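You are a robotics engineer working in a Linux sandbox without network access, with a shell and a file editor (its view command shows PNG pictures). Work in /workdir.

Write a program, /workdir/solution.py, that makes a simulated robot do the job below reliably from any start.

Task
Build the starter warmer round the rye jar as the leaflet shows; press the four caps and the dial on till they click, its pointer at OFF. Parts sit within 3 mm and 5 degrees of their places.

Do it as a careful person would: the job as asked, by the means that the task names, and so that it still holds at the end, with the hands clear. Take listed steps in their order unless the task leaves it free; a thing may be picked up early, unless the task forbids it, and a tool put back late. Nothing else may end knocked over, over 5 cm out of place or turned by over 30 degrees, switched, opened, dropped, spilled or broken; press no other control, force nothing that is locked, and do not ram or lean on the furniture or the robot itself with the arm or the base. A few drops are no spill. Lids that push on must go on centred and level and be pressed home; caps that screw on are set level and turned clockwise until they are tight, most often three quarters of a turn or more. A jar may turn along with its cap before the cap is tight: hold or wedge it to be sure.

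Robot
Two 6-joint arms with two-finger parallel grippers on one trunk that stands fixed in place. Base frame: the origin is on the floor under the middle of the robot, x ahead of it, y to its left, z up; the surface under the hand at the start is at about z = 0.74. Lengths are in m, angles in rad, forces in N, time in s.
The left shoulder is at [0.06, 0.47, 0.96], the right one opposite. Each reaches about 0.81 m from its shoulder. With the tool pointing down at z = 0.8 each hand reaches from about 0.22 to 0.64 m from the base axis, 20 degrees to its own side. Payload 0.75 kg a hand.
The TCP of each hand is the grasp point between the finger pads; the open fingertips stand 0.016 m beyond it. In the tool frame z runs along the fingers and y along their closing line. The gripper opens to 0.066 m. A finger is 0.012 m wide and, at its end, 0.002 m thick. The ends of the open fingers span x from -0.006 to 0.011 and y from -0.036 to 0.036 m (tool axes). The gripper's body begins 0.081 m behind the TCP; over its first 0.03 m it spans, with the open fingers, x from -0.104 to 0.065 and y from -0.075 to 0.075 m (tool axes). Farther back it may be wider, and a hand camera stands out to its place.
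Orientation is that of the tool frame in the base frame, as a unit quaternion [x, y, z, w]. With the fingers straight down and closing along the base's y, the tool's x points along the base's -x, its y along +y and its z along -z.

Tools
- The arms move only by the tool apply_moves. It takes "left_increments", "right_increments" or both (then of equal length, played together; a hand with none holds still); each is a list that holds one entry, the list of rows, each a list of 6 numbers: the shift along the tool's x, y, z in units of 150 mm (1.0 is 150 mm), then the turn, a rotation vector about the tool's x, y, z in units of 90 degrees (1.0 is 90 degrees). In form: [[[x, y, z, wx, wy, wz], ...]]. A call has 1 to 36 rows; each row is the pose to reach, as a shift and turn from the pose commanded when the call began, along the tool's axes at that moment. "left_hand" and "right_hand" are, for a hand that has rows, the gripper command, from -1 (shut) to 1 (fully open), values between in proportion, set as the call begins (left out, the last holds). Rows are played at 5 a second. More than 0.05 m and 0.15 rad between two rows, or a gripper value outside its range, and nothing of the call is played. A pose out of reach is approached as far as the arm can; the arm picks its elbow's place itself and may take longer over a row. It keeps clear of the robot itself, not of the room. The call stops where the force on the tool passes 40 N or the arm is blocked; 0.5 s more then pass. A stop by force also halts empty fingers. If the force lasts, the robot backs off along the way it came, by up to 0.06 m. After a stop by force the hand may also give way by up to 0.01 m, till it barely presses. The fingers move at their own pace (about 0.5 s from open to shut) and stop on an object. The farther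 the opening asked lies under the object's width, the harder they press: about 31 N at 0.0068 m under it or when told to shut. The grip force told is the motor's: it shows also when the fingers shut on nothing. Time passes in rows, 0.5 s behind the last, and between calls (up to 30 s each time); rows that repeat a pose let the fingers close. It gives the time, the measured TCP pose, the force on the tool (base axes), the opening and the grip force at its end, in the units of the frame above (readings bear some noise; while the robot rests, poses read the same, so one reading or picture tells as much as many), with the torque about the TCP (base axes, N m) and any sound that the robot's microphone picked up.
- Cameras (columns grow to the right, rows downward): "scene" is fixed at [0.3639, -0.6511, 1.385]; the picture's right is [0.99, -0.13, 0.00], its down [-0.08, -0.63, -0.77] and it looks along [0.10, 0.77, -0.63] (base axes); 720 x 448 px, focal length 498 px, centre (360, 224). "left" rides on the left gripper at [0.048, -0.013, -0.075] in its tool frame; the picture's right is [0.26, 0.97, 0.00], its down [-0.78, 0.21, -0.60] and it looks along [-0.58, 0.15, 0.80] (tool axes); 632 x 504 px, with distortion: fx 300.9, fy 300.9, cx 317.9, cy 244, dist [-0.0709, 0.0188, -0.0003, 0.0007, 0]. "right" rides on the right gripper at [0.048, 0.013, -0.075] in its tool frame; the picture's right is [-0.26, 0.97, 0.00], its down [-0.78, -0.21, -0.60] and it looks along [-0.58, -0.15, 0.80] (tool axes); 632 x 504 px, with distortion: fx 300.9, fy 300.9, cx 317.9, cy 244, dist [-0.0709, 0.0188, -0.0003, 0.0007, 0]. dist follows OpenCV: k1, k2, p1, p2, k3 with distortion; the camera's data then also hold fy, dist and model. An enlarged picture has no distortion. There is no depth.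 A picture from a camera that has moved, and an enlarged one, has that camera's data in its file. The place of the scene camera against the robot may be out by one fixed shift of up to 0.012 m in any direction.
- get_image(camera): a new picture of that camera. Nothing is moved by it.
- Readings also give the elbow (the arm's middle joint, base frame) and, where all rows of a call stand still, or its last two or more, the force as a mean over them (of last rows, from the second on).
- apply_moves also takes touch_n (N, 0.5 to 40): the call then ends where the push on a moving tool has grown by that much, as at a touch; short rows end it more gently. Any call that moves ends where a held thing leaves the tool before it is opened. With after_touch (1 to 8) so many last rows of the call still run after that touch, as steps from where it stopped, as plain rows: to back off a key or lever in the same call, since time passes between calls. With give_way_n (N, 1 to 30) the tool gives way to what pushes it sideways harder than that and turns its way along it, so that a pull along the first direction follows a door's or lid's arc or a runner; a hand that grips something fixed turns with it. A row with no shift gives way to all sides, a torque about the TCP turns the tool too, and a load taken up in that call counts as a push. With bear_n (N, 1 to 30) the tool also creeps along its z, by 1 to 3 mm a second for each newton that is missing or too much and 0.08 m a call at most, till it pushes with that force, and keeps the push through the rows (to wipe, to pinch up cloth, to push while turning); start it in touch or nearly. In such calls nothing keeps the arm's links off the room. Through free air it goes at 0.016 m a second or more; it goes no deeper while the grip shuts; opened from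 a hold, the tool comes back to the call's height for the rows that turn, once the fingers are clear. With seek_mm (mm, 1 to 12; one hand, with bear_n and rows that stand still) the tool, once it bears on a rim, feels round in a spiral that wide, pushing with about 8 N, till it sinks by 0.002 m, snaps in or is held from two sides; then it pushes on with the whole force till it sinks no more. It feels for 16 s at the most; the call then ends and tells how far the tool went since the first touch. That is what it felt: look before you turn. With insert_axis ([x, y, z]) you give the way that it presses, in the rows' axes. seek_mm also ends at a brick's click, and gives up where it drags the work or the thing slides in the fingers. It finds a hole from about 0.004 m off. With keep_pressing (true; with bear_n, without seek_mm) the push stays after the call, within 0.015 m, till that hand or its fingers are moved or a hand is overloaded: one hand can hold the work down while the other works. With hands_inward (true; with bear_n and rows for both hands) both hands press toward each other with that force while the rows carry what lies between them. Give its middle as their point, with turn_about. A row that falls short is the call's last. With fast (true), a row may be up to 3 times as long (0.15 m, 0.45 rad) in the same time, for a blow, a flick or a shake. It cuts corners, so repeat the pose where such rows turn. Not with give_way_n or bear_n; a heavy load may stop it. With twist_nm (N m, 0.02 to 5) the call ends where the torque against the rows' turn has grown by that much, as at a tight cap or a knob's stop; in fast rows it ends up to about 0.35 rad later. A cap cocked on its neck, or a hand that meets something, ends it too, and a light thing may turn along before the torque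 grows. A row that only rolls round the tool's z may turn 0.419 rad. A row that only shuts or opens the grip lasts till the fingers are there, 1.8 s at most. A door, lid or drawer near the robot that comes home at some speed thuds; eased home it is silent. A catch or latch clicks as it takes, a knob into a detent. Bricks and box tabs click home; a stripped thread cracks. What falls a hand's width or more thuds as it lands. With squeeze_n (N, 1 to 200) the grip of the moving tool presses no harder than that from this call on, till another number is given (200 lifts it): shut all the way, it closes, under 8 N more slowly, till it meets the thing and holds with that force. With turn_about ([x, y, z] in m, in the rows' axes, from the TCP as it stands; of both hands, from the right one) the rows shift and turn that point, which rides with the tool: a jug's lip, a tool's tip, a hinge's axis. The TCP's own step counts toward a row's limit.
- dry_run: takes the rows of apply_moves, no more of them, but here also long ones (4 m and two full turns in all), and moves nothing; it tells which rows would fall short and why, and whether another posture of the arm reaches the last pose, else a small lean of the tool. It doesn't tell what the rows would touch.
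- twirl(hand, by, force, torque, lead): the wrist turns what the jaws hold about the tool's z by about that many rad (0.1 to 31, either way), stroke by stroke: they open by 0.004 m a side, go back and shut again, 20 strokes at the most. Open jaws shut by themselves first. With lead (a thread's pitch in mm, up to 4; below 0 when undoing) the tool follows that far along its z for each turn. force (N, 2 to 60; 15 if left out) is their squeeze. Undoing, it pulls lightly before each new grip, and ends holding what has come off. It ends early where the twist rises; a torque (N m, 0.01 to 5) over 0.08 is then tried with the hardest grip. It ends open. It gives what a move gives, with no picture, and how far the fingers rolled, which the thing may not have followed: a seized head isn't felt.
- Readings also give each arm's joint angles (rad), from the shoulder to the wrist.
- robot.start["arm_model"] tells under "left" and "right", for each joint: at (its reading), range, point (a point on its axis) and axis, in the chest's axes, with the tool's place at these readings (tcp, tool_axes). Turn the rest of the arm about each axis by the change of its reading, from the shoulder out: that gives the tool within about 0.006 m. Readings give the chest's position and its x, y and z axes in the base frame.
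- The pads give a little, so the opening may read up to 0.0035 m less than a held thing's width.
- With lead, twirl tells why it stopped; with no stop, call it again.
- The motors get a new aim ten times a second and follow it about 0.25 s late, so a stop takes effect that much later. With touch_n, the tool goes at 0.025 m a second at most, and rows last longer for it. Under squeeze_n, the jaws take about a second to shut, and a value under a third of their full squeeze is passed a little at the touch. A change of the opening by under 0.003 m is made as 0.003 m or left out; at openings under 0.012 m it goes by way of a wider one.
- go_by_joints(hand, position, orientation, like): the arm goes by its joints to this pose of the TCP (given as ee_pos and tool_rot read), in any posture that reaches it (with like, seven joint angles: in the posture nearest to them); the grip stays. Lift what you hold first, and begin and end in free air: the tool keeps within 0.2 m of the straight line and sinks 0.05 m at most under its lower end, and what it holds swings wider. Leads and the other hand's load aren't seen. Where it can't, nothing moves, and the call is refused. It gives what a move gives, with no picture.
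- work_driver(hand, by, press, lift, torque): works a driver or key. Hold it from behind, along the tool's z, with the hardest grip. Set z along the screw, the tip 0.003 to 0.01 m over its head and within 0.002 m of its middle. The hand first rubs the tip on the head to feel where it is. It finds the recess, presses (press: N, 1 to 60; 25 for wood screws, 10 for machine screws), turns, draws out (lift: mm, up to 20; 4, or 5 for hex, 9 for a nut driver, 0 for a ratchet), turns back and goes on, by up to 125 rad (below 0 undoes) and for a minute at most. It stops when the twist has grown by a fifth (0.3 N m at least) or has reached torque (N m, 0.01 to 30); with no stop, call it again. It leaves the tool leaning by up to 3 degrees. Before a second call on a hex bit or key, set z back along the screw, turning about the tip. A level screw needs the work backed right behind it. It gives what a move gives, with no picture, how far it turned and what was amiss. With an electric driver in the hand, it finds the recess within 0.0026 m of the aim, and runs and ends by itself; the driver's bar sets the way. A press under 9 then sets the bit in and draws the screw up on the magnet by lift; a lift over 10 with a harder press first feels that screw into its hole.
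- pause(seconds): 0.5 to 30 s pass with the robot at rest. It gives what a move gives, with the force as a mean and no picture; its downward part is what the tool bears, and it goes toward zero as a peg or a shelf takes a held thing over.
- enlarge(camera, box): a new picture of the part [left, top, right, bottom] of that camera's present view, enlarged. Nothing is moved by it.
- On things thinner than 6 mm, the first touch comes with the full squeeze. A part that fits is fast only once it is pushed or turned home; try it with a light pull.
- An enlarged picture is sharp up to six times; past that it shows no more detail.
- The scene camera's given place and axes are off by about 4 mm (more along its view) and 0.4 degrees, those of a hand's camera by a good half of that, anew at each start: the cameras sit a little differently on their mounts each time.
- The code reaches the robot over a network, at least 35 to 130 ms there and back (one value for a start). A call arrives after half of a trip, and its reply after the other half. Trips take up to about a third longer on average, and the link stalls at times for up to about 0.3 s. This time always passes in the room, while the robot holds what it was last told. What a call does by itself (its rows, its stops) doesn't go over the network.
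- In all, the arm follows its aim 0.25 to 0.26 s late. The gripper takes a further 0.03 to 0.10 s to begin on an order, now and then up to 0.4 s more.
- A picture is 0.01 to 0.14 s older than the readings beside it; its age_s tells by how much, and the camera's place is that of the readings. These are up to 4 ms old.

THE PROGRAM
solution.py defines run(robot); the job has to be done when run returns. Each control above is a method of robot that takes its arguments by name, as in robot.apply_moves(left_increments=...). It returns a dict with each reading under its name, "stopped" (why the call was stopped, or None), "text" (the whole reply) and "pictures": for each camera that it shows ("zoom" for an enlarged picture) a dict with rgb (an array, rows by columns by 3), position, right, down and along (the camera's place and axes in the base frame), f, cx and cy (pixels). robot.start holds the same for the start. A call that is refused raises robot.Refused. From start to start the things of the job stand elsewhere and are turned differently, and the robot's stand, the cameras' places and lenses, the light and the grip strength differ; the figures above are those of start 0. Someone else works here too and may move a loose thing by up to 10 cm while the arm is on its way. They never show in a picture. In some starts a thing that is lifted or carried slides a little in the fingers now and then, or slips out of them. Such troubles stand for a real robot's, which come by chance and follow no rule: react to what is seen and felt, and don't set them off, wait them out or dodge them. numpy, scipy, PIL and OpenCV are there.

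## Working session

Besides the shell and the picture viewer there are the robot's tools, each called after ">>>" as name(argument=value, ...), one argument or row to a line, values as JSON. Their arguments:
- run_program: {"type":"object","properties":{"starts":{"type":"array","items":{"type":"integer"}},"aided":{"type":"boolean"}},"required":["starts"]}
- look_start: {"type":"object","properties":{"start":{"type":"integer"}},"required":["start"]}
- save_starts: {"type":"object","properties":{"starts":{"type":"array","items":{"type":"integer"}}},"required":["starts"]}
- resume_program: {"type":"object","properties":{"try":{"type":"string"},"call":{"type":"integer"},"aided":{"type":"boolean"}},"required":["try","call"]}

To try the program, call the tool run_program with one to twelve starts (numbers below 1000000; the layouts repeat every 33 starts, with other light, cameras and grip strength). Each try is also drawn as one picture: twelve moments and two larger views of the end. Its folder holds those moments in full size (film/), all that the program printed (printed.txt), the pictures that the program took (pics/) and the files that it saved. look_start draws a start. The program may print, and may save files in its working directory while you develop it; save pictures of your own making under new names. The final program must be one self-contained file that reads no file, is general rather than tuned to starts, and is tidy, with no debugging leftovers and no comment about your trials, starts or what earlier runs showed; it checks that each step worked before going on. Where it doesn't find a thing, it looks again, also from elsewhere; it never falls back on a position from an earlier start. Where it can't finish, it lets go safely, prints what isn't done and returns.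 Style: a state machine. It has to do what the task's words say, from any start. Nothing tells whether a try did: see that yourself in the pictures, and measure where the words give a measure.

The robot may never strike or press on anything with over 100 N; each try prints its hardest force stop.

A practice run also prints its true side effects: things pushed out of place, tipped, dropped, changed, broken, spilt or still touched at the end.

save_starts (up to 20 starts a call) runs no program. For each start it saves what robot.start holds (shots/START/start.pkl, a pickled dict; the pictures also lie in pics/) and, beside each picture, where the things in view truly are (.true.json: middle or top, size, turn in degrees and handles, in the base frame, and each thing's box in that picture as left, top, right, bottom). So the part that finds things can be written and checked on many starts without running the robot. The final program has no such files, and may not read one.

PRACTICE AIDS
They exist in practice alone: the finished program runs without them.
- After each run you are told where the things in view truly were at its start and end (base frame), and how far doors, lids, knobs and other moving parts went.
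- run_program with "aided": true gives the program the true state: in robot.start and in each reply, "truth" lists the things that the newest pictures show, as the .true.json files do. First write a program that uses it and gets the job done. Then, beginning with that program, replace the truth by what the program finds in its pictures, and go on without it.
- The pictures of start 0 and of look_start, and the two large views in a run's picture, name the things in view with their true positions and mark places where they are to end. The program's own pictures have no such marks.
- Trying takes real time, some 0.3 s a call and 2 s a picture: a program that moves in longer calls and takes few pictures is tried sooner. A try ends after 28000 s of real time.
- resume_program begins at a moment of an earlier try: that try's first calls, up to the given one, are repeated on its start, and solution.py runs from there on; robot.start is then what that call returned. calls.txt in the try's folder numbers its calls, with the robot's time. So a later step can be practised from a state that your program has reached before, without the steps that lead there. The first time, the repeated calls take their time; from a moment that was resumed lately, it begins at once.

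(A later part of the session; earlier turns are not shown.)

```bash
cd /workdir; cat src/c_view.py
```

```text
# ---------------------------------------------------------------- pictures

WOOD = np.array([180.0, 151.0, 114.0])
# Ranges of the logarithms of red to green, of green, and of blue to green, all against the table's wood.
COLOURS = {"wood": ((-0.07, 0.08), (-0.5, 0.5), (-0.11, 0.11)),
           "white": ((-0.28, -0.07), (0.15, 2), (0.14, 0.42)),
           "steel": ((-0.28, -0.08), (-0.3, 0.5), (0.16, 0.42)),
           "black": ((-0.3, 0.1), (-4, -0.33), (0.05, 0.5)),
           "teal": ((-4, -0.3), (-4, 0.35), (0.02, 0.45)),
           "gold": ((-0.16, 0.22), (-0.9, 1), (-4, -0.28)),
           "orange": ((0.2, 4), (-1.2, 0.5), (-4, 0.05))}


class View:
    """A picture with the pose of its camera. Its features are per-pixel measures of colour."""

    def __init__(self, picture, arm=None):
        self.rgb = np.asarray(picture["rgb"])
        self.size = np.array(self.rgb.shape[1::-1])
        self.focal, self.centre = picture["f"], np.array([picture["cx"], picture["cy"]])
        self.distortion = picture.get("dist")
        axes = np.stack([picture["right"], picture["down"], picture["along"]], 1)
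        self.told = pose(rot(rotvec(axes)), picture["position"])
        self.arm, self.features = arm, {}
        if arm:
            self.joints, self.opening = arm.joints, arm.opening
        self.place()

    def place(self):
        """Sets the camera's pose by what is now known of its arm."""
        self.frame, self.fingers = self.told, []
        if self.arm:
            self.tool = self.arm.tool_at(self.joints)
            self.frame = self.tool @ self.arm.mount
            self.fingers = [Solid(finger(sign, self.opening)).at(self.tool) for sign in (-1, 1)]
        self.eye = self.frame[:3, 3]

    def pixels(self, points):
        seen = (points - self.eye) @ self.frame[:3, :3]
        depth = np.maximum(seen[..., 2], 1e-3)
        x, y = seen[..., 0] / depth, seen[..., 1] / depth
        if self.distortion is not None:
            k1, k2, p1, p2, k3 = self.distortion
            r2 = np.minimum(x * x + y * y, 4)
            gain = 1 + r2 * (k1 + r2 * (k2 + r2 * k3))
            x, y = x * gain + 2 * p1 * x * y + p2 * (r2 + 2 * x * x), y * gain + p1 * (r2 + 2 * y * y) + 2 * p2 * x * y
        return np.stack([x, y], -1) * self.focal + self.centre

    def shows(self, points, screens=(), margin=0.002):
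        """Which points lie in the picture and behind neither a finger nor one of the screens."""
        pixels = self.pixels(points)
        shown = ((pixels > 3) & (pixels < self.size - 4)).all(-1)
        for solid in self.fingers:
            shown &= ~solid.hides(self.eye, points, margin)
        for solid in screens:
            shown &= ~solid.hides(self.eye, points, 0.001)
        return shown

    def shade(self, solids, margin):
        """The part of the picture that some solids cover, widened by so many pixels."""
        image = np.zeros(self.rgb.shape[:2], "u1")
        for solid in solids:
            ahead = solid.corners[(solid.corners - self.eye) @ self.frame[:3, 2] > 0.02]
            if len(ahead):
                cv2.fillConvexPoly(image, cv2.convexHull(self.pixels(ahead).astype("i4")), 1)
        return cv2.dilate(image, np.ones((2 * margin + 1, 2 * margin + 1), "u1"))

    def feature(self, name):
        if name not in self.features:
            if len(self.features) > 2:
                self.features.clear()
            wood = self.arm.wood if self.arm else WOOD
            self.features[name] = colour_feature(self.rgb * (WOOD / wood).astype("f4"), name)
        return self.features[name]

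    def mask(self, colour):
        """Where the picture shows one of the colours, from 0 to 1."""
        logs = np.log(cv2.GaussianBlur(self.rgb.astype("f4"), (0, 0), 0.8) + 3) - np.log(self.arm.wood + 3).astype("f4")
        logs[..., ::2] -= logs[..., 1:2]
        low, high = np.array(COLOURS[colour], "f4").T
        return np.clip(np.minimum(logs - low, high - logs).min(-1) / 0.04 + 0.5, 0, 1)


def colour_feature(rgb, name):
    red, green, blue = cv2.split(rgb)
    if name == "teal":
        return 150 * np.log((green + 25) / (red + 25))
    if name == "gold":
        return 150 * np.log((green + 25) / (blue + 25))
    return {"red": red, "blue": blue}[name]


def sample(image, pixels):
    pixels = np.clip(pixels, -1e4, 1e4).astype("f4")
    return cv2.remap(image, pixels[..., 0], pixels[..., 1], cv2.INTER_LINEAR, borderMode=cv2.BORDER_REPLICATE)


def nearest_edges(image, pixels, normals, signs, reach):
    """Offset along each normal to the best edge of the given sign (0: either), and that edge's strength."""
    steps = np.arange(-reach - 2, reach + 2.01, 0.5)
    across = pixels[:, None] + steps[None, :, None] * normals[:, None]
    along = (normals[:, ::-1] * [-1, 1])[:, None]
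    profile = sum(sample(image, across + k * along) for k in (-1.5, -0.5, 0.5, 1.5)) / 4
    slope = (profile[:, 4:] - profile[:, :-4] + profile[:, 3:-1] - profile[:, 1:-3]) / 3
    slope = np.where(signs[:, None] == 0, abs(slope), slope * signs[:, None])
    inner, steps = slope[:, 1:-1], steps[3:-3]
    merit = np.where((inner >= slope[:, :-2]) & (inner > slope[:, 2:]), inner, 0) * np.exp(-0.5 * (steps / reach) ** 2)
    best, rows = merit.argmax(1), np.arange(len(pixels))
    before, peak, after = (slope[rows, best + k] for k in range(3))
    finer = np.clip(0.5 * (before - after) / np.minimum(before - 2 * peak + after, -1e-6), -1, 1)
    return steps[best] + 0.5 * finer, np.where(merit.max(1) > 0, peak, 0)


# An outline is a list of (feature, sign, rows of point and tangent). With sign 1 the feature is
# higher on the tangent's left as the camera sees it, with -1 lower, with 0 either.

def joined(*pieces):
    """One outline from pairs of an outline and the pose at which it stands."""
    def outline(eye):
        return [(name, sign, np.c_[carry(frame, rows[:, :3]), rows[:, 3:] @ frame[:3, :3].T])
                for piece, frame in pieces for name, sign, rows in piece(carry(inverse(frame), eye))]
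    return outline


@dataclass
class Fit:
    frame: np.ndarray
    support: float  # the share of the outline in view that was found in the pictures
    count: int  # how many outline points were found
    information: np.ndarray


def measure(view, outline, frame, reach, screens):
    """Looks for an outline's edges near where a pose puts them; reach is in pixels."""
    found = []
    for name, sign, rows in outline(carry(inverse(frame), view.eye)):
        rows = rows[view.shows(carry(frame, rows[:, :3]), screens)]
        if len(rows):
            points = carry(frame, rows[:, :3])
            pixels = view.pixels(points)
            tangents = unit(view.pixels(points + 1e-4 * rows[:, 3:] @ frame[:3, :3].T) - pixels)
            normals = tangents[:, ::-1] * [1, -1]
            offsets, strengths = nearest_edges(view.feature(name), pixels, normals, np.full(len(rows), sign), reach)
            found.append(np.c_[rows[:, :3], pixels + offsets[:, None] * normals, normals, strengths])
    return np.vstack(found) if found else np.zeros((0, 8))


def fit(views, outline, guess, spread, reaches, screens=(), prior=None):
    """Moves a pose till its outline lies on the pictures' edges.

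    spread is how far the pose may lie from the prior (by default the guess), along and about its own
    axes; reaches are the search distances of the passes, in metres.
    """
    frame, prior = guess, guess if prior is None else prior
    stiffness = np.diag(1 / np.square(spread))
    for reach in reaches:
        marks = []
        for view in views:
            pixels = np.clip(reach * view.focal / np.linalg.norm(frame[:3, 3] - view.eye), 1.5, 40)
            marks.append((view, pixels, measure(view, outline, frame, pixels, screens)))
        for _ in range(4):
            information, pull, count, total = np.zeros((6, 6)), np.zeros(6), 0, 0
            for view, pixels, rows in marks:
                total += len(rows)
                rows = rows[rows[:, 7] > 1.5]
                points, normals = carry(frame, rows[:, :3]), rows[:, 5:7]
                here = view.pixels(points)
                miss = ((here - rows[:, 3:5]) * normals).sum(1)
                slope = np.stack([((view.pixels(points + 1e-5 * axis) - here) * normals).sum(1) / 1e-5
                                  for axis in frame[:3, :3].T], 1)
                slope = np.c_[slope, np.cross(rows[:, :3], slope)]
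                weight = 1 / (1 + (miss / (0.3 * pixels)) ** 2) ** 2 / (0.7 + 0.15 * pixels) ** 2
                information += slope.T @ (slope * weight[:, None])
                pull += slope.T @ (weight * miss)
                count += int((abs(miss) < 0.4 * pixels).sum())
            pull += stiffness @ untwist(inverse(prior) @ frame)
            frame = frame @ twist(-np.linalg.solve(information + stiffness, pull))
    return Fit(frame, count / max(total, 1), count, information)


class Grid:
    """A level patch of the room, as a picture from above: columns along x, rows along y."""

    def __init__(self, x0, x1, y0, y1, cell):
        self.xs, self.ys, self.cell = np.arange(x0, x1, cell), np.arange(y0, y1, cell), cell

    def points(self, z):
        x, y = np.meshgrid(self.xs, self.ys)
        return np.stack([x, y, np.full_like(x, z)], -1)

    def seen(self, view, image, z):
        """What a view's image shows at each cell at height z, and where it shows anything."""
        points = self.points(z)
        shown = view.shows(points[::3, ::3], margin=0.004).repeat(3, 0).repeat(3, 1)
        return sample(image, view.pixels(points)), shown[:len(self.ys), :len(self.xs)]

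    def cells(self, points):
        return np.round((points[..., :2] - (self.xs[0], self.ys[0])) / self.cell).astype(int)

    def covered(self, solid):
        """The cells that lie under a solid."""
        mask = np.zeros((len(self.ys), len(self.xs)), "u1")
        return cv2.fillConvexPoly(mask, cv2.convexHull(self.cells(solid.corners).astype("i4")), 1) > 0

    def stencil(self, half, yaw=0.0):
        """The x and y of a square of cells, in axes turned by yaw."""
        steps = np.arange(-int(half / self.cell), int(half / self.cell) + 1) * self.cell
        x, y = np.meshgrid(steps, steps)
        return x * np.cos(yaw) + y * np.sin(yaw), y * np.cos(yaw) - x * np.sin(yaw)

    def peaks(self, score, count, distance):
        """The highest cells of a score, each at least so far from the others, as (score, row, column)."""
        score, found = score.copy(), []
        for _ in range(count):
            row, column = np.unravel_index(score.argmax(), score.shape)
            found.append((score[row, column], row, column))
            cv2.circle(score, (int(column), int(row)), int(distance / self.cell), -1e9, -1)
        return found


def spread_over(image, stencil):
    return cv2.filter2D(image.astype("f4"), -1, stencil.astype("f4"), borderType=cv2.BORDER_CONSTANT)


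def likeness(image, shown, pattern, area):
    """Normalised correlation of a pattern over its area with the shown part of an image."""
    shown = shown.astype("f4")
    image = (image - image.mean()) / (image.std() + 1e-6) * shown
    cells = spread_over(shown, area) + 1e-3
    sum_image, sum_pattern = spread_over(image, area), spread_over(shown, pattern * area)
    both = spread_over(image, pattern * area) - sum_image * sum_pattern / cells
    own = spread_over(image * image, area) - sum_image ** 2 / cells
    other = spread_over(shown, pattern ** 2 * area) - sum_pattern ** 2 / cells
    return np.where(cells > 0.6 * area.sum(), both / np.sqrt(np.maximum(own * other, 1)), 0)
```

```bash
cd /workdir; cat src/d_parts.py
```

```text
# ---------------------------------------------------------------- the things on the table

BASE_TOP = 0.772
RACK_TOP = 0.766
RACK_FLOOR = 0.746
CORNERS = 0.05 * np.array([(1, 1), (-1, 1), (-1, -1), (1, -1)])
QUARTER = np.pi / 2


class Thing:
    """Something on the table. Its frame lies in the middle of its foot, unless its kind says otherwise."""
    period = 0.0  # the turn after which it looks the same; 0 for a round thing
    floor = TABLE  # the height of its frame where it waits
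    levels = (0.0,)  # the heights in its frame at which its pattern is seen
    least = 0.75  # the likeness to its pattern that a find must have
    grips = ((0.0, 0.0, np.arange(0, 360, 15) * DEG),)  # where it may be held, and which ways the hand may face
    lowest = 0.0025  # how far down the fingertips go on it
    bite = 0.004  # how far behind the fingertips it lies
    spare = 0.016  # how much wider than its width the fingers open
    tilts = (-20, 45)  # how far, in degrees, the hand that holds it may tilt
    lift = 0.012  # how far it goes straight up from where it waits

    def __init__(self, frame):
        self.frame = frame

    def bodies(self):
        return [solid.at(self.frame) for solid in self.solids]

    @classmethod
    def opening(cls):
        return min(cls.width + cls.spare, WIDEST)

    @classmethod
    @lru_cache(maxsize=None)
    def skin(cls):
        return np.vstack([solid.skin() for solid in cls.solids])

    @classmethod
    def holds(cls, tilt):
        """The poses, in its own frame, at which a hand with this tilt can hold it."""
        for x, y, facings in cls.grips:
            for facing in facings:
                hold = pointing_down((0, 0, 0), facing, tilt)
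                pad = carry(hold, [0.0005, 0, FINGERTIP - cls.bite])
                hold[:3, 3] = x - pad[0], y - pad[1], cls.lowest + FINGERTIP * np.cos(tilt) + 0.0065 * abs(np.sin(tilt))
                yield hold

    @classmethod
    def fits_hand(cls, hold):
        """Whether the gripper's body and the camera stay clear of it."""
        body = hand_balls(WIDEST)[hand_balls(WIDEST)[:, 3] > 0]
        return all((solid.gap(carry(hold, body[:, :3])) > body[:, 3]).all() for solid in cls.solids)

    @classmethod
    def yaws(cls):
        return np.arange(0, cls.period, 5 * DEG) if cls.period else np.zeros(1)

    @classmethod
    def mosaic(cls, views, grid):
        """How much of the thing's colour the views show at each cell, and which cells they show."""
        total, count = 0, 0
        for view in views:
            mask = view.mask(cls.colour)
            images, shown = zip(*[grid.seen(view, mask, cls.floor + level) for level in cls.levels])
            total, count = total + np.min(images, 0) * np.all(shown, 0), count + np.all(shown, 0)
        return total / np.maximum(count, 1), count > 0

    @classmethod
    def pattern(cls, x, y):
        """How it looks from above, and the area that this pattern covers."""
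        return 1.0 * (np.hypot(x, y) < cls.radius), 1.0 * (np.hypot(x, y) < cls.radius + 0.01)

    @classmethod
    def turned(cls, frame, views):
        """Settles the turn of a find whose pattern does not tell it."""
        return frame


class Leaflet(Thing):
    """Its frame lies in the middle of its front edge."""
    name, colour, radius, period = "leaflet", "wood", 0.21, 2 * np.pi
    least = 0.5
    solids = [Solid([(x, y, z) for x, z in ((0, 0), (0.15, 0.28), (0.3, 0)) for y in (-0.215, 0.215)])]

    @classmethod
    def yaws(cls):
        return np.arange(-30, 31, 2) * DEG

    @classmethod
    def pattern(cls, x, y):
        return 1.0 - (x > 0) * (abs(y) < 0.203), 1.0 * (abs(x - 0.01) < 0.03) * (abs(y) < 0.23)

    @staticmethod
    def outline(eye):
        return [("blue", 1, segment((0, 0.19, 0), (0, -0.19, 0), 60))]


class Base(Thing):
    """Its frame lies in the middle of the ring, on the top face, with the dial's panel toward -y."""
    name, radius, period, floor = "base", 0.145, 2 * np.pi, BASE_TOP
    solids = [block(-0.068, 0.068, -0.125, 0.068, TABLE - BASE_TOP, 0)]
    least = 0.4
    # It is held by the outer wall of a socket.
    grips = ([(0.063 * np.sign(x), y, (QUARTER, -QUARTER)) for x, y in CORNERS]
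             + [(x, 0.063, (0, np.pi)) for x in (-0.05, 0.05)])
    width, spare, lowest, bite, height, tilts = 0.01, 0.011, -0.006, 0.006, 0.0, (-20, 35)

    @classmethod
    def mosaic(cls, views, grid):
        return brightest(views, grid, "blue", cls.floor)

    @classmethod
    def pattern(cls, x, y):
        socket = (abs(abs(x) - 0.05) < 0.0095) & (abs(abs(y) - 0.05) < 0.0095)
        panel = (abs(x) < 0.062) & (abs(y + 0.093) < 0.027)
        beyond = np.maximum(abs(x) - 0.068, abs(y + 0.0285) - 0.0965)
        return (beyond < 0) * (1 - 0.9 * socket - 0.25 * panel), 1.0 * (beyond < 0.015)

    @staticmethod
    def outline(eye):
        return [("blue", 1, rectangle(-0.068, 0.068, -0.125, 0.068, 0, 0.01, 0.005)),
                ("blue", -1, rectangle(-0.0618, 0.0618, -0.12, -0.0663, 0, 0.003, 0.006)),
                ("blue", -1, np.vstack([square(0.0095, 0, 0.002, 0.004, x, y) for x, y in CORNERS]))]


class PaneRack(Thing):
    name, radius, period, levels = "pane rack", 0.106, np.pi, (RACK_TOP - TABLE,)
    least = 0.4
    solids = [slab(0.055, 0.09, 0, RACK_TOP - TABLE)]
    slots = 0.045 * (np.arange(4) - 1.5)

    @classmethod
    def mosaic(cls, views, grid):
        return brightest(views, grid, "red", RACK_TOP, most=1.35 * WOOD[0])

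    @classmethod
    def pattern(cls, x, y):
        slot = (abs(x) < 0.046) & (abs(y[..., None] - cls.slots).min(-1) < 0.004)
        beyond = np.maximum(abs(x) - 0.055, abs(y) - 0.09)
        return (beyond < 0) * (1 - 1.2 * slot), 1.0 * (beyond < 0.008)

    @classmethod
    def outline(cls, eye):
        z = RACK_TOP - TABLE
        return [("red", 1, rectangle(-0.0545, 0.0545, -0.0895, 0.0895, z, 0.004, 0.005)),
                ("red", -1, np.vstack([rectangle(-0.047, 0.047, y - 0.003, y + 0.003, z, 0.001, 0.008) for y in cls.slots]))]


class PostRack(Thing):
    """It is known by the posts that stand in it."""
    name, colour, radius, period, least = "post rack", "teal", 0.085, np.pi, 0.4
    levels = (0.035, 0.055, 0.075, 0.095, 0.115)
    solids = [slab(0.024, 0.1, 0, RACK_TOP - TABLE)]
    slots = 0.05 * (np.arange(4) - 1.5)

    @classmethod
    def yaws(cls):
        return np.arange(0, 180, 2) * DEG

    @classmethod
    def pattern(cls, x, y):
        post = (abs(x) < 0.009) & (abs(y[..., None] - cls.slots).min(-1) < 0.009)
        return 1.0 * post, 1.0 * (abs(x) < 0.022) * (abs(y) < 0.1)

    @classmethod
    def outline(cls, eye):
        return joined(*[(Post.outline, flat(0, y, RACK_FLOOR - TABLE)) for y in cls.slots])(eye)


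class Dial(Thing):
    """Its pointer lies along x."""
    name, colour, radius, height = "dial", "orange", 0.013, 0.0175
    levels = (0.004, 0.016)
    least, width, lowest, bite = 0.6, 0.026, 0.004, 0.006
    solids = [drum(radius, 0, height)]
    shape = Shape(lathe((radius, 0), (radius, height - MM), (radius - MM, height)))

    @classmethod
    def outline(cls, eye):
        pointer = rectangle(0.002, 0.0125, -0.001, 0.001, cls.height, 0.001, 0.0008)
        return [("teal", -1, cls.shape.silhouette(eye)), ("red", -1, pointer[abs(pointer[:, 3]) > 0.5])]

    @classmethod
    def turned(cls, frame, views):
        rings = carry(frame, [arc(radius, cls.height, 90)[:, :3] for radius in (0.005, 0.007, 0.009, 0.0105)])
        light = sum(np.where(view.shows(rings), sample(view.feature("red"), view.pixels(rings)), 255) for view in views)
        return frame @ flat(yaw=(light.sum(0).argmin() + 0.5) * 4 * DEG)


class Plate(Thing):
    name, colour, radius, height = "heat plate", "steel", 0.029, 0.012
    levels = (height,)
    least, width, lowest, bite = 0.8, 0.058, 0.0045, 0.003
    solids = [drum(radius, 0, height)]

    @classmethod
    def outline(cls, eye):
        return [("blue", 1, arc(0.02755, cls.height, 72))]


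class Jar(Thing):
    name, colour, radius, height = "jar", "gold", 0.027, 0.076
    levels = (0.066, 0.075)
    least, width, lowest, bite = 0.6, 0.054, 0.054, 0.012
    solids = [drum(radius, 0, height)]
    shape = Shape(lathe((0.026, 0.063), (0.026, height - MM), (0.025, height)))

    @classmethod
    def outline(cls, eye):
        return [("gold", 1, cls.shape.silhouette(eye))]


class Post(Thing):
    name, colour, radius, period, floor = "post", "teal", 0.009, QUARTER, RACK_FLOOR
    shoulder, height = 0.118, 0.134
    levels = (0.03, 0.05, 0.07, 0.09, 0.11)
    solids = [slab(0.008, 0.008, 0, shoulder), drum(0.003, shoulder, height)]
    grips = ((0.0, 0.0, np.arange(4) * QUARTER),)
    least, width, spare, lowest, bite, tilts, lift = 0.4, 0.016, 0.012, 0.075, FINGERTIP, (-25, 10), 0.028
    shape = Shape(solids[0].corners)

    @classmethod
    def yaws(cls):
        return np.zeros(1)

    @classmethod
    def outline(cls, eye):
        rows = cls.shape.silhouette(eye, 0.0016)
        upright = abs(rows[:, 5]) > 0.5
        return [("teal", 1, np.vstack([rows[upright][::2], rows[~upright & (abs(rows[:, :2]).min(1) > 0.0042)]]))]


class Pane(Thing):
    """Its face lies along x and z."""
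    name, period, floor, height = "pane", np.pi, RACK_FLOOR, 0.096
    solids = [slab(0.0455, 0.0015, 0, height)]
    grips = ((0.0, 0.0, (0, np.pi)),)
    width, spare, lowest, bite, tilts, lift = 0.003, 0.011, 0.062, FINGERTIP, (-25, 15), 0.028
    shape = Shape(np.array([(sign * x, y, z) for x, z in ((0.0425, 0), (0.0455, 0.003), (0.0455, 0.093), (0.0425, 0.096))
                            for sign in (-1, 1) for y in (-0.0015, 0.0015)]))

    @classmethod
    def outline(cls, eye):
        return [("red", -1, cls.shape.silhouette(eye, 0.003))]


class Frame(Thing):
    name, colour, radius, height, period = "top frame", "white", 0.087, 0.008, QUARTER
    levels = (height,)
    solids = [block(0.038, 0.061, -0.061, 0.061, 0, 0.008).at(flat(yaw=k * QUARTER)) for k in range(4)]
    grips = [(0.0495 * np.cos(a), 0.0495 * np.sin(a), (a + QUARTER, a - QUARTER)) for a in np.arange(4) * QUARTER]
    width, lowest, bite, tilts = 0.023, 0.0015, 0.003, (-20, 25)

    @classmethod
    def pattern(cls, x, y):
        out = np.maximum(abs(x), abs(y))
        return 1.0 * (out > 0.038) * (out < 0.061), 1.0 * (out < 0.07)

    @classmethod
    def outline(cls, eye):
        return [("blue", 1, square(0.0606, cls.height, 0.008, 0.004)),
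                ("blue", -1, np.vstack([square(0.0384, cls.height, 0.003, 0.004)]
                                       + [arc(0.0038, cls.height, 10, x, y) for x, y in CORNERS]))]


class Cap(Thing):
    name, colour, radius, height = "cap", "black", 0.009, 0.013
    levels = (0.002, 0.012)
    width = 0.018
    solids = [drum(radius, 0, height)]
    shape = Shape(lathe((radius, 0), (radius, height - 1.5 * MM), (radius - 1.5 * MM, height)))

    @classmethod
    def outline(cls, eye):
        return [("red", -1, cls.shape.silhouette(eye))]


class Lid(Thing):
    name, colour, radius, height, period = "lid", "teal", 0.057, 0.03, QUARTER
    levels = (0.012,)
    width, lowest, bite = 0.02, 0.014, 0.007
    solids = [slab(0.043, 0.043, 0, 0.012), drum(0.01, 0.012, height)]
    shape = Shape(np.vstack([arc(0.012, z, 32, x, y)[:, :3] for x, y in 0.62 * CORNERS for z in (0.008, 0.012)]))

    @classmethod
    def pattern(cls, x, y):
        beyond = np.hypot(np.maximum(abs(x) - 0.031, 0), np.maximum(abs(y) - 0.031, 0)) - 0.012
        return 1.0 * (beyond < 0), 1.0 * (beyond < 0.012)

    @classmethod
    def outline(cls, eye):
        return [("teal", 1, cls.shape.silhouette(eye, 0.003))]


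def brightest(views, grid, feature, z, most=np.inf):
    """The brightest that any of the views shows at each cell, and which cells they show."""
    images, shown = zip(*[grid.seen(view, cv2.GaussianBlur(view.feature(feature), (0, 0), view.focal / 400), z)
                          for view in views])
    return np.minimum(np.max(np.multiply(images, shown), 0), most), np.any(shown, 0)


def candidates(kind, views, area, count, others=()):
    """The places in an area (x from, to, y from, to) that look most like a kind of thing, off the other solids."""
    grid = Grid(*area, np.clip(kind.radius / 40, 0.0015, 0.004))
    image, shown = kind.mosaic(views, grid)
    yaws = kind.yaws()
    scores = np.array([likeness(image, shown, *kind.pattern(*grid.stencil(kind.radius + 0.025, yaw))) for yaw in yaws])
    best = scores.max(0)
    for solid in others:
        best[grid.covered(solid)] = 0
    return [(score, flat(grid.xs[column], grid.ys[row], kind.floor, yaws[scores[:, row, column].argmax()]))
            for score, row, column in grid.peaks(best, count, kind.radius * 1.5) if score > kind.least]
```

```bash
cd /workdir; cat src/e_bench.py
```

```text
# ---------------------------------------------------------------- the bench

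WORKSPACE = (0.2, 0.84, -0.54, 0.56)
TABLE_TOP = block(0, 1.2, -1, 1, 0.6, TABLE)
NEIGHBOURS = [block(0.2, 1, 0.54, 1, TABLE, 0.86), block(0.7, 1, -1, -0.36, TABLE, 1.0)]
UNSURVEYED = [block(0.2, 0.75, -0.6, 0.6, TABLE, 0.885),
              Solid([(x, y, z) for x, z in ((0.62, TABLE), (0.78, 1.04), (1.0, TABLE)) for y in (-1, 1)])]
SURVEY_SPOTS = {"left": ((0.33, 0.05), (0.55, 0.05), (0.66, 0.15), (0.6, 0.33), (0.35, 0.33)),
                "right": ((0.33, -0.02), (0.55, -0.02), (0.62, -0.25), (0.38, -0.25))}
COARSE = np.array([8, 5, 3, 2, 1.2, 1]) * MM
FINE = np.array([3, 2, 1.2, 1, 1]) * MM


def clearance(bulk, solids, enough=0.03):
    """The least room between some balls and some solids, told up to what is enough."""
    least = enough
    for solid in solids:
        low, high = solid.corners.min(0) - enough, solid.corners.max(0) + enough
        near = bulk[((bulk[:, :3] + bulk[:, 3:] > low) & (bulk[:, :3] - bulk[:, 3:] < high)).all(1)]
        if len(near):
            least = min(least, (solid.gap(near[:, :3]) - near[:, 3]).min())
    return least


class Clutter:
    """All that is neither bare table nor a known thing, taken to stand some centimetres high."""
    top = TABLE + 0.05

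    def __init__(self, views, solids):
        self.grid = grid = Grid(*WORKSPACE, 0.004)
        bare, steepest = np.zeros((2, len(grid.ys), len(grid.xs)))
        for view in views:
            wood, shown = grid.seen(view, view.mask("wood"), TABLE)
            hidden = grid.seen(view, view.shade(solids, 6), TABLE)[0] > 0
            steep = shown * np.where(hidden, 0.01, unit(view.eye - grid.points(TABLE))[..., 2])
            bare, steepest = np.where(steep > steepest, np.maximum(wood, hidden), bare), np.maximum(steep, steepest)
        patches = cv2.connectedComponents(cv2.morphologyEx((bare > 0.5).astype("u1"), cv2.MORPH_OPEN, np.ones((3, 3), "u1")))[1]
        taken = (patches != np.bincount(patches[patches > 0]).argmax()).astype("u1")
        taken = cv2.morphologyEx(taken, cv2.MORPH_OPEN, np.ones((4, 4), "u1"))
        taken[[0, -1]] = taken[:, [0, -1]] = 1
        self.distance = (cv2.distanceTransform(1 - taken, cv2.DIST_L2, 5) - cv2.distanceTransform(taken, cv2.DIST_L2, 5)) * grid.cell
        self.corners = np.array([(WORKSPACE[0], WORKSPACE[2], TABLE), (WORKSPACE[1], WORKSPACE[3], self.top)])

    def gap(self, points):
        column, row = np.clip(self.grid.cells(points), 0, np.array(self.distance.shape[::-1]) - 1).T
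        return np.maximum(self.distance[row, column], points[:, 2] - self.top)


class Bench:
    """What is known of the things on the table, and the means to look at them and to move among them."""

    def __init__(self, robot):
        self.robot = robot
        self.left, self.right = self.arms = Arm(robot, "left"), Arm(robot, "right")
        self.lenses = {arm: robot.start["pictures"][arm.name] for arm in self.arms}
        self.base, self.clutter = None, None
        self.things, self.sightings, self.parked = [], [], set()

    def all(self, kind):
        return [thing for thing in self.things if isinstance(thing, kind)]

    def bodies(self, *without):
        return [solid for thing in self.things if thing not in without for solid in thing.bodies()]

    def obstacles(self, *without):
        return [TABLE_TOP] + NEIGHBOURS + ([self.clutter] if self.clutter else UNSURVEYED) + self.bodies(*without)

    # ---- moving

    def route(self, arm, goal, hand, solids):
        """The lowest way up, across and down to a set of joint readings that keeps clear, or None."""
        def room(path):
            return clearance(np.vstack([arm.bulk(joints, hand) for joints in path]), solids)

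        def rise(joints, height):
            tool = arm.tool_at(joints)
            count = int(np.ceil(max(height - tool[2, 3], 0) / 0.03))
            return [joints] + [arm.drawn_in(raised(tool, (height - tool[2, 3]) * (k + 1) / count)) for k in range(count)]

        ends = min(room([arm.joints]), room([goal]))
        best = None
        for height in np.arange(min(arm.tool[2, 3], arm.tool_at(goal)[2, 3]), 1.14, 0.025):
            up, down = rise(arm.joints, height), rise(goal, height)[::-1]
            if any(joints is None for joints in up + down):
                break
            across = list(np.linspace(up[-1], down[0], int(abs(down[0] - up[-1]).max() / 0.04) + 2))
            free = min(room(across) - 0.01, room(up + down))
            if best is None or free > best[0] + 0.001:
                best = free, up[1:] + up[-1:] * (len(up) > 1) + across[-1:] * (1 + (len(down) > 1)) + down[1:]
            if free > min(0.015, ends - 0.001) and room(across) > 0.02:
                break
        return best[1] if best and best[0] > min(0, ends - 0.011) else None

    def travel(self, arm, goal, opening=None):
        """Takes an arm, with what it holds, to a set of joint readings; the other arm gets out of the way first."""
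        other = self.left if arm is self.right else self.right
        if other not in self.parked and self.base:
            self.park(other)
        self.go(arm, goal, opening)

    def go(self, arm, goal, opening=None):
        hand = hand_balls(round(max(arm.opening, opening or 0), 3))
        if arm.load:
            hand = np.vstack([hand, balls(carry(inverse(arm.hold), arm.load.skin()), 0)])
        path = None if goal is None else self.route(arm, goal, hand, self.obstacles(arm.load))
        if path is None:
            raise Setback(f"there is no clear way for the {arm.name} arm")
        self.parked.discard(arm)
        reply = arm.follow(path, rest=2, opening=opening)
        if reply["stopped"]:
            raise Setback(f"the {arm.name} arm was stopped on its way: {reply['stopped']}")

    def park(self, arm):
        self.go(arm, arm.solve(pointing_down((0.33, 0.45 * arm.side, 1.06), 0)))
        self.parked.add(arm)

    # ---- looking

    def picture(self, arm, around=None, margin=0.02):
        """A new picture from a hand at rest; enlarged, where points are given, to what lies round them."""
        if around is None:
            return View(self.robot.get_image(camera=arm.name)["pictures"][arm.name], arm)
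        whole = View(self.lenses[arm], arm)
        pixels = whole.pixels(around)
        pad = margin * whole.focal / np.linalg.norm(around.mean(0) - whole.eye)
        low, high = np.clip(pixels.min(0) - pad, 0, whole.size), np.clip(pixels.max(0) + pad, 0, whole.size)
        size = whole.size * np.clip(((high - low) / whole.size).max(), 1 / 5, 1)
        corner = np.clip((low + high - size) / 2, 0, whole.size - size)
        box = [int(round(value)) for value in (*corner, *corner + size)]
        return View(self.robot.enlarge(camera=arm.name, box=box)["pictures"]["zoom"], arm)

    def face(self, arm, target, height, away=0.0, round_by=0.0, turn=0.0, opening=WIDEST):
        """Shows a point to a hand's camera, from a height over it and some way toward the shoulder."""
        bearing = arm.bearing(target)
        for extra in np.arange(0, 0.3, 0.02):
            eye = target + height * UP - rot([0, 0, bearing + round_by]) @ [away, 0, 0] - rot([0, 0, bearing]) @ [extra, 0, 0]
            joints = arm.solve(arm.looking(eye, target, bearing + turn))
            if joints is not None and clearance(arm.bulk(joints, hand_balls(WIDEST)), self.obstacles()) > 0.015:
                self.travel(arm, joints, opening)
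                return True
        return False

    def screens(self, thing):
        """The solids that can hide a part of a thing."""
        foot = thing.frame[2, 3]
        return [solid for other in self.things if other is not thing and not isinstance(other, Pane)
                for solid in other.bodies() if solid.corners[:, 2].max() > foot + 0.005]

    # ---- calibration

    def glimpse_base(self, view, middle, half):
        """The base as one picture shows it, allowing for a camera whose pose is known only roughly."""
        grid = Grid(middle[0] - half, middle[0] + half, middle[1] - half, middle[1] + half, 0.004)
        image, shown = Base.mosaic([view], grid)
        yaws = Base.yaws()
        scores = np.array([likeness(image, shown, *Base.pattern(*grid.stencil(0.165, yaw))) for yaw in yaws])
        fits = []
        for sector in np.split(np.arange(len(yaws)), 6):
            for score, row, column in grid.peaks(scores[sector].max(0), 2, 0.05):
                if score > 0.6 * scores.max():
                    yaw = yaws[sector[scores[sector, row, column].argmax()]]
                    fits.append(fit([view], Base.outline, flat(grid.xs[column], grid.ys[row], BASE_TOP, yaw),
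                                    [0.03] * 3 + [0.1] * 3, np.array([10, 7, 4, 2.5, 1.5, 1]) * MM))
        best = max(fits, key=lambda found: found.count * found.support, default=None)
        return best if best and best.support > 0.65 and best.count > 90 else None

    def search_base(self):
        for arm, x, y in ((self.left, 0.46, 0.08), (self.left, 0.56, 0.1), (self.left, 0.38, 0.02),
                          (self.right, 0.5, -0.1), (self.left, 0.48, 0.25), (self.right, 0.4, -0.2)):
            other = self.left if arm is self.right else self.right
            if other not in self.parked:
                self.park(other)
            if self.face(arm, np.array([x, y, BASE_TOP]), 0.36, 0.1, opening=0):
                found = self.glimpse_base(self.picture(arm), (x, y), 0.3)
                if found:
                    self.base = Base(flat(*found.frame[:2, 3], BASE_TOP, yaw_of(found.frame)))
                    return
        raise Setback("the base is not in sight")

    def sight_base(self, arm):
        """Measures the base from several postures of an arm, and corrects the arm's errors by them."""
        middle = carry(self.base.frame, [0, -0.0285, 0])
        postures = ((0.32, 0.1, 0, 0), (0.25, 0.14, 70, -50), (0.25, 0.05, 0, -115), (0.24, 0.24, 0, -20),
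                    (0.3, 0.18, -60, -30), (0.25, 0.14, -70, 60), (0.25, 0.05, 0, 115), (0.3, 0.18, 60, 40))
        seen = 0
        for height, away, round_by, turn in postures:
            if not self.face(arm, middle, height, away, round_by * DEG, turn * DEG, opening=0):
                continue
            view = self.picture(arm, self.base.bodies()[0].corners, 0.015 if seen > 2 else 0.04)
            found = self.glimpse_base(view, middle, 0.2)
            if found:
                seen += 1
                spread = np.linalg.inv(found.information) + np.diag([0.2 * MM] * 3 + [0.0007] * 3) ** 2
                self.sightings.append((arm, view.joints, inverse(view.frame) @ found.frame,
                                       np.linalg.cholesky(np.linalg.inv(spread)).T))
                misses = self.calibrate()
        if seen < 5:
            raise Setback(f"the {arm.name} camera does not see the base well enough")
        return misses

    def calibrate(self):
        """Finds the encoder offsets, camera mounts and base pose that explain all sightings of the base."""
        spreads = np.r_[ERRORS, ERRORS, 1, 1, 10]
        first = self.base.frame

        def misses(values):
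            for arm, errors in zip(self.arms, (values * spreads)[:-3].reshape(2, -1)):
                arm.correct(errors)
            self.base.frame = first @ flat(*values[-3:-1], 0, values[-1] * spreads[-1])
            return np.array([weight @ untwist(inverse(arm.tool_at(joints) @ arm.mount @ seen) @ self.base.frame)
                             for arm, joints, seen, weight in self.sightings])

        values = np.r_[self.left.errors, self.right.errors, 0, 0, 0] / spreads
        values = least_squares(lambda values: np.r_[misses(values).ravel(), values], values, x_scale="jac",
                               loss="soft_l1", f_scale=2, max_nfev=12).x
        return misses(values)

    # ---- finding things

    def overview(self, arm, spots):
        """Pictures from high above some places on the table."""
        return [self.picture(arm) for x, y in spots
                if self.face(arm, np.array([x, y, TABLE]), 0.38, 0.08, 0, -arm.bearing((x, y)))]

    def learn_wood(self, arm, views):
        grid = Grid(0.3, 0.64, -0.3, 0.33, 0.005)
        seen = [grid.seen(view, view.rgb.astype("f4"), TABLE) for view in views]
        arm.wood = np.median(np.vstack([image[shown] for image, shown in seen]), 0)

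    def find(self, kind, views, area, count, others):
        """Up to so many things of a kind in an area, apart from some other solids."""
        things = []
        for _, frame in candidates(kind, views, area, count, others):
            frame = kind.turned(frame, views)
            spread = [0.004, 0.004, 1e-5, 1e-5, 1e-5, 0.05]
            things.append(kind(fit(views, kind.outline, frame, spread, COARSE[1:4], self.screens(kind(frame))).frame))
        return things

    def take_stock(self, views):
        """Finds all things in the pictures; returns the names of those that are missing."""
        self.things, missing = [self.base], []
        for view in views:
            view.place()
        for kind, count in ((Leaflet, 1), (Lid, 1), (Frame, 1), (Jar, 1), (PostRack, 1), (PaneRack, 1), (Plate, 1),
                            (Dial, 1), (Cap, 4)):
            found = self.find(kind, views, WORKSPACE, count, self.bodies())
            self.things += found
            missing += [kind.name] * (count - len(found))
        for rack_kind, kind in ((PostRack, Post), (PaneRack, Pane)):
            for rack in self.all(rack_kind):
                self.things += [kind(rack.frame @ flat(0, y, RACK_FLOOR - TABLE)) for y in rack.slots]
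        if not missing:
            self.clutter = Clutter(views, self.bodies())
        return missing
```

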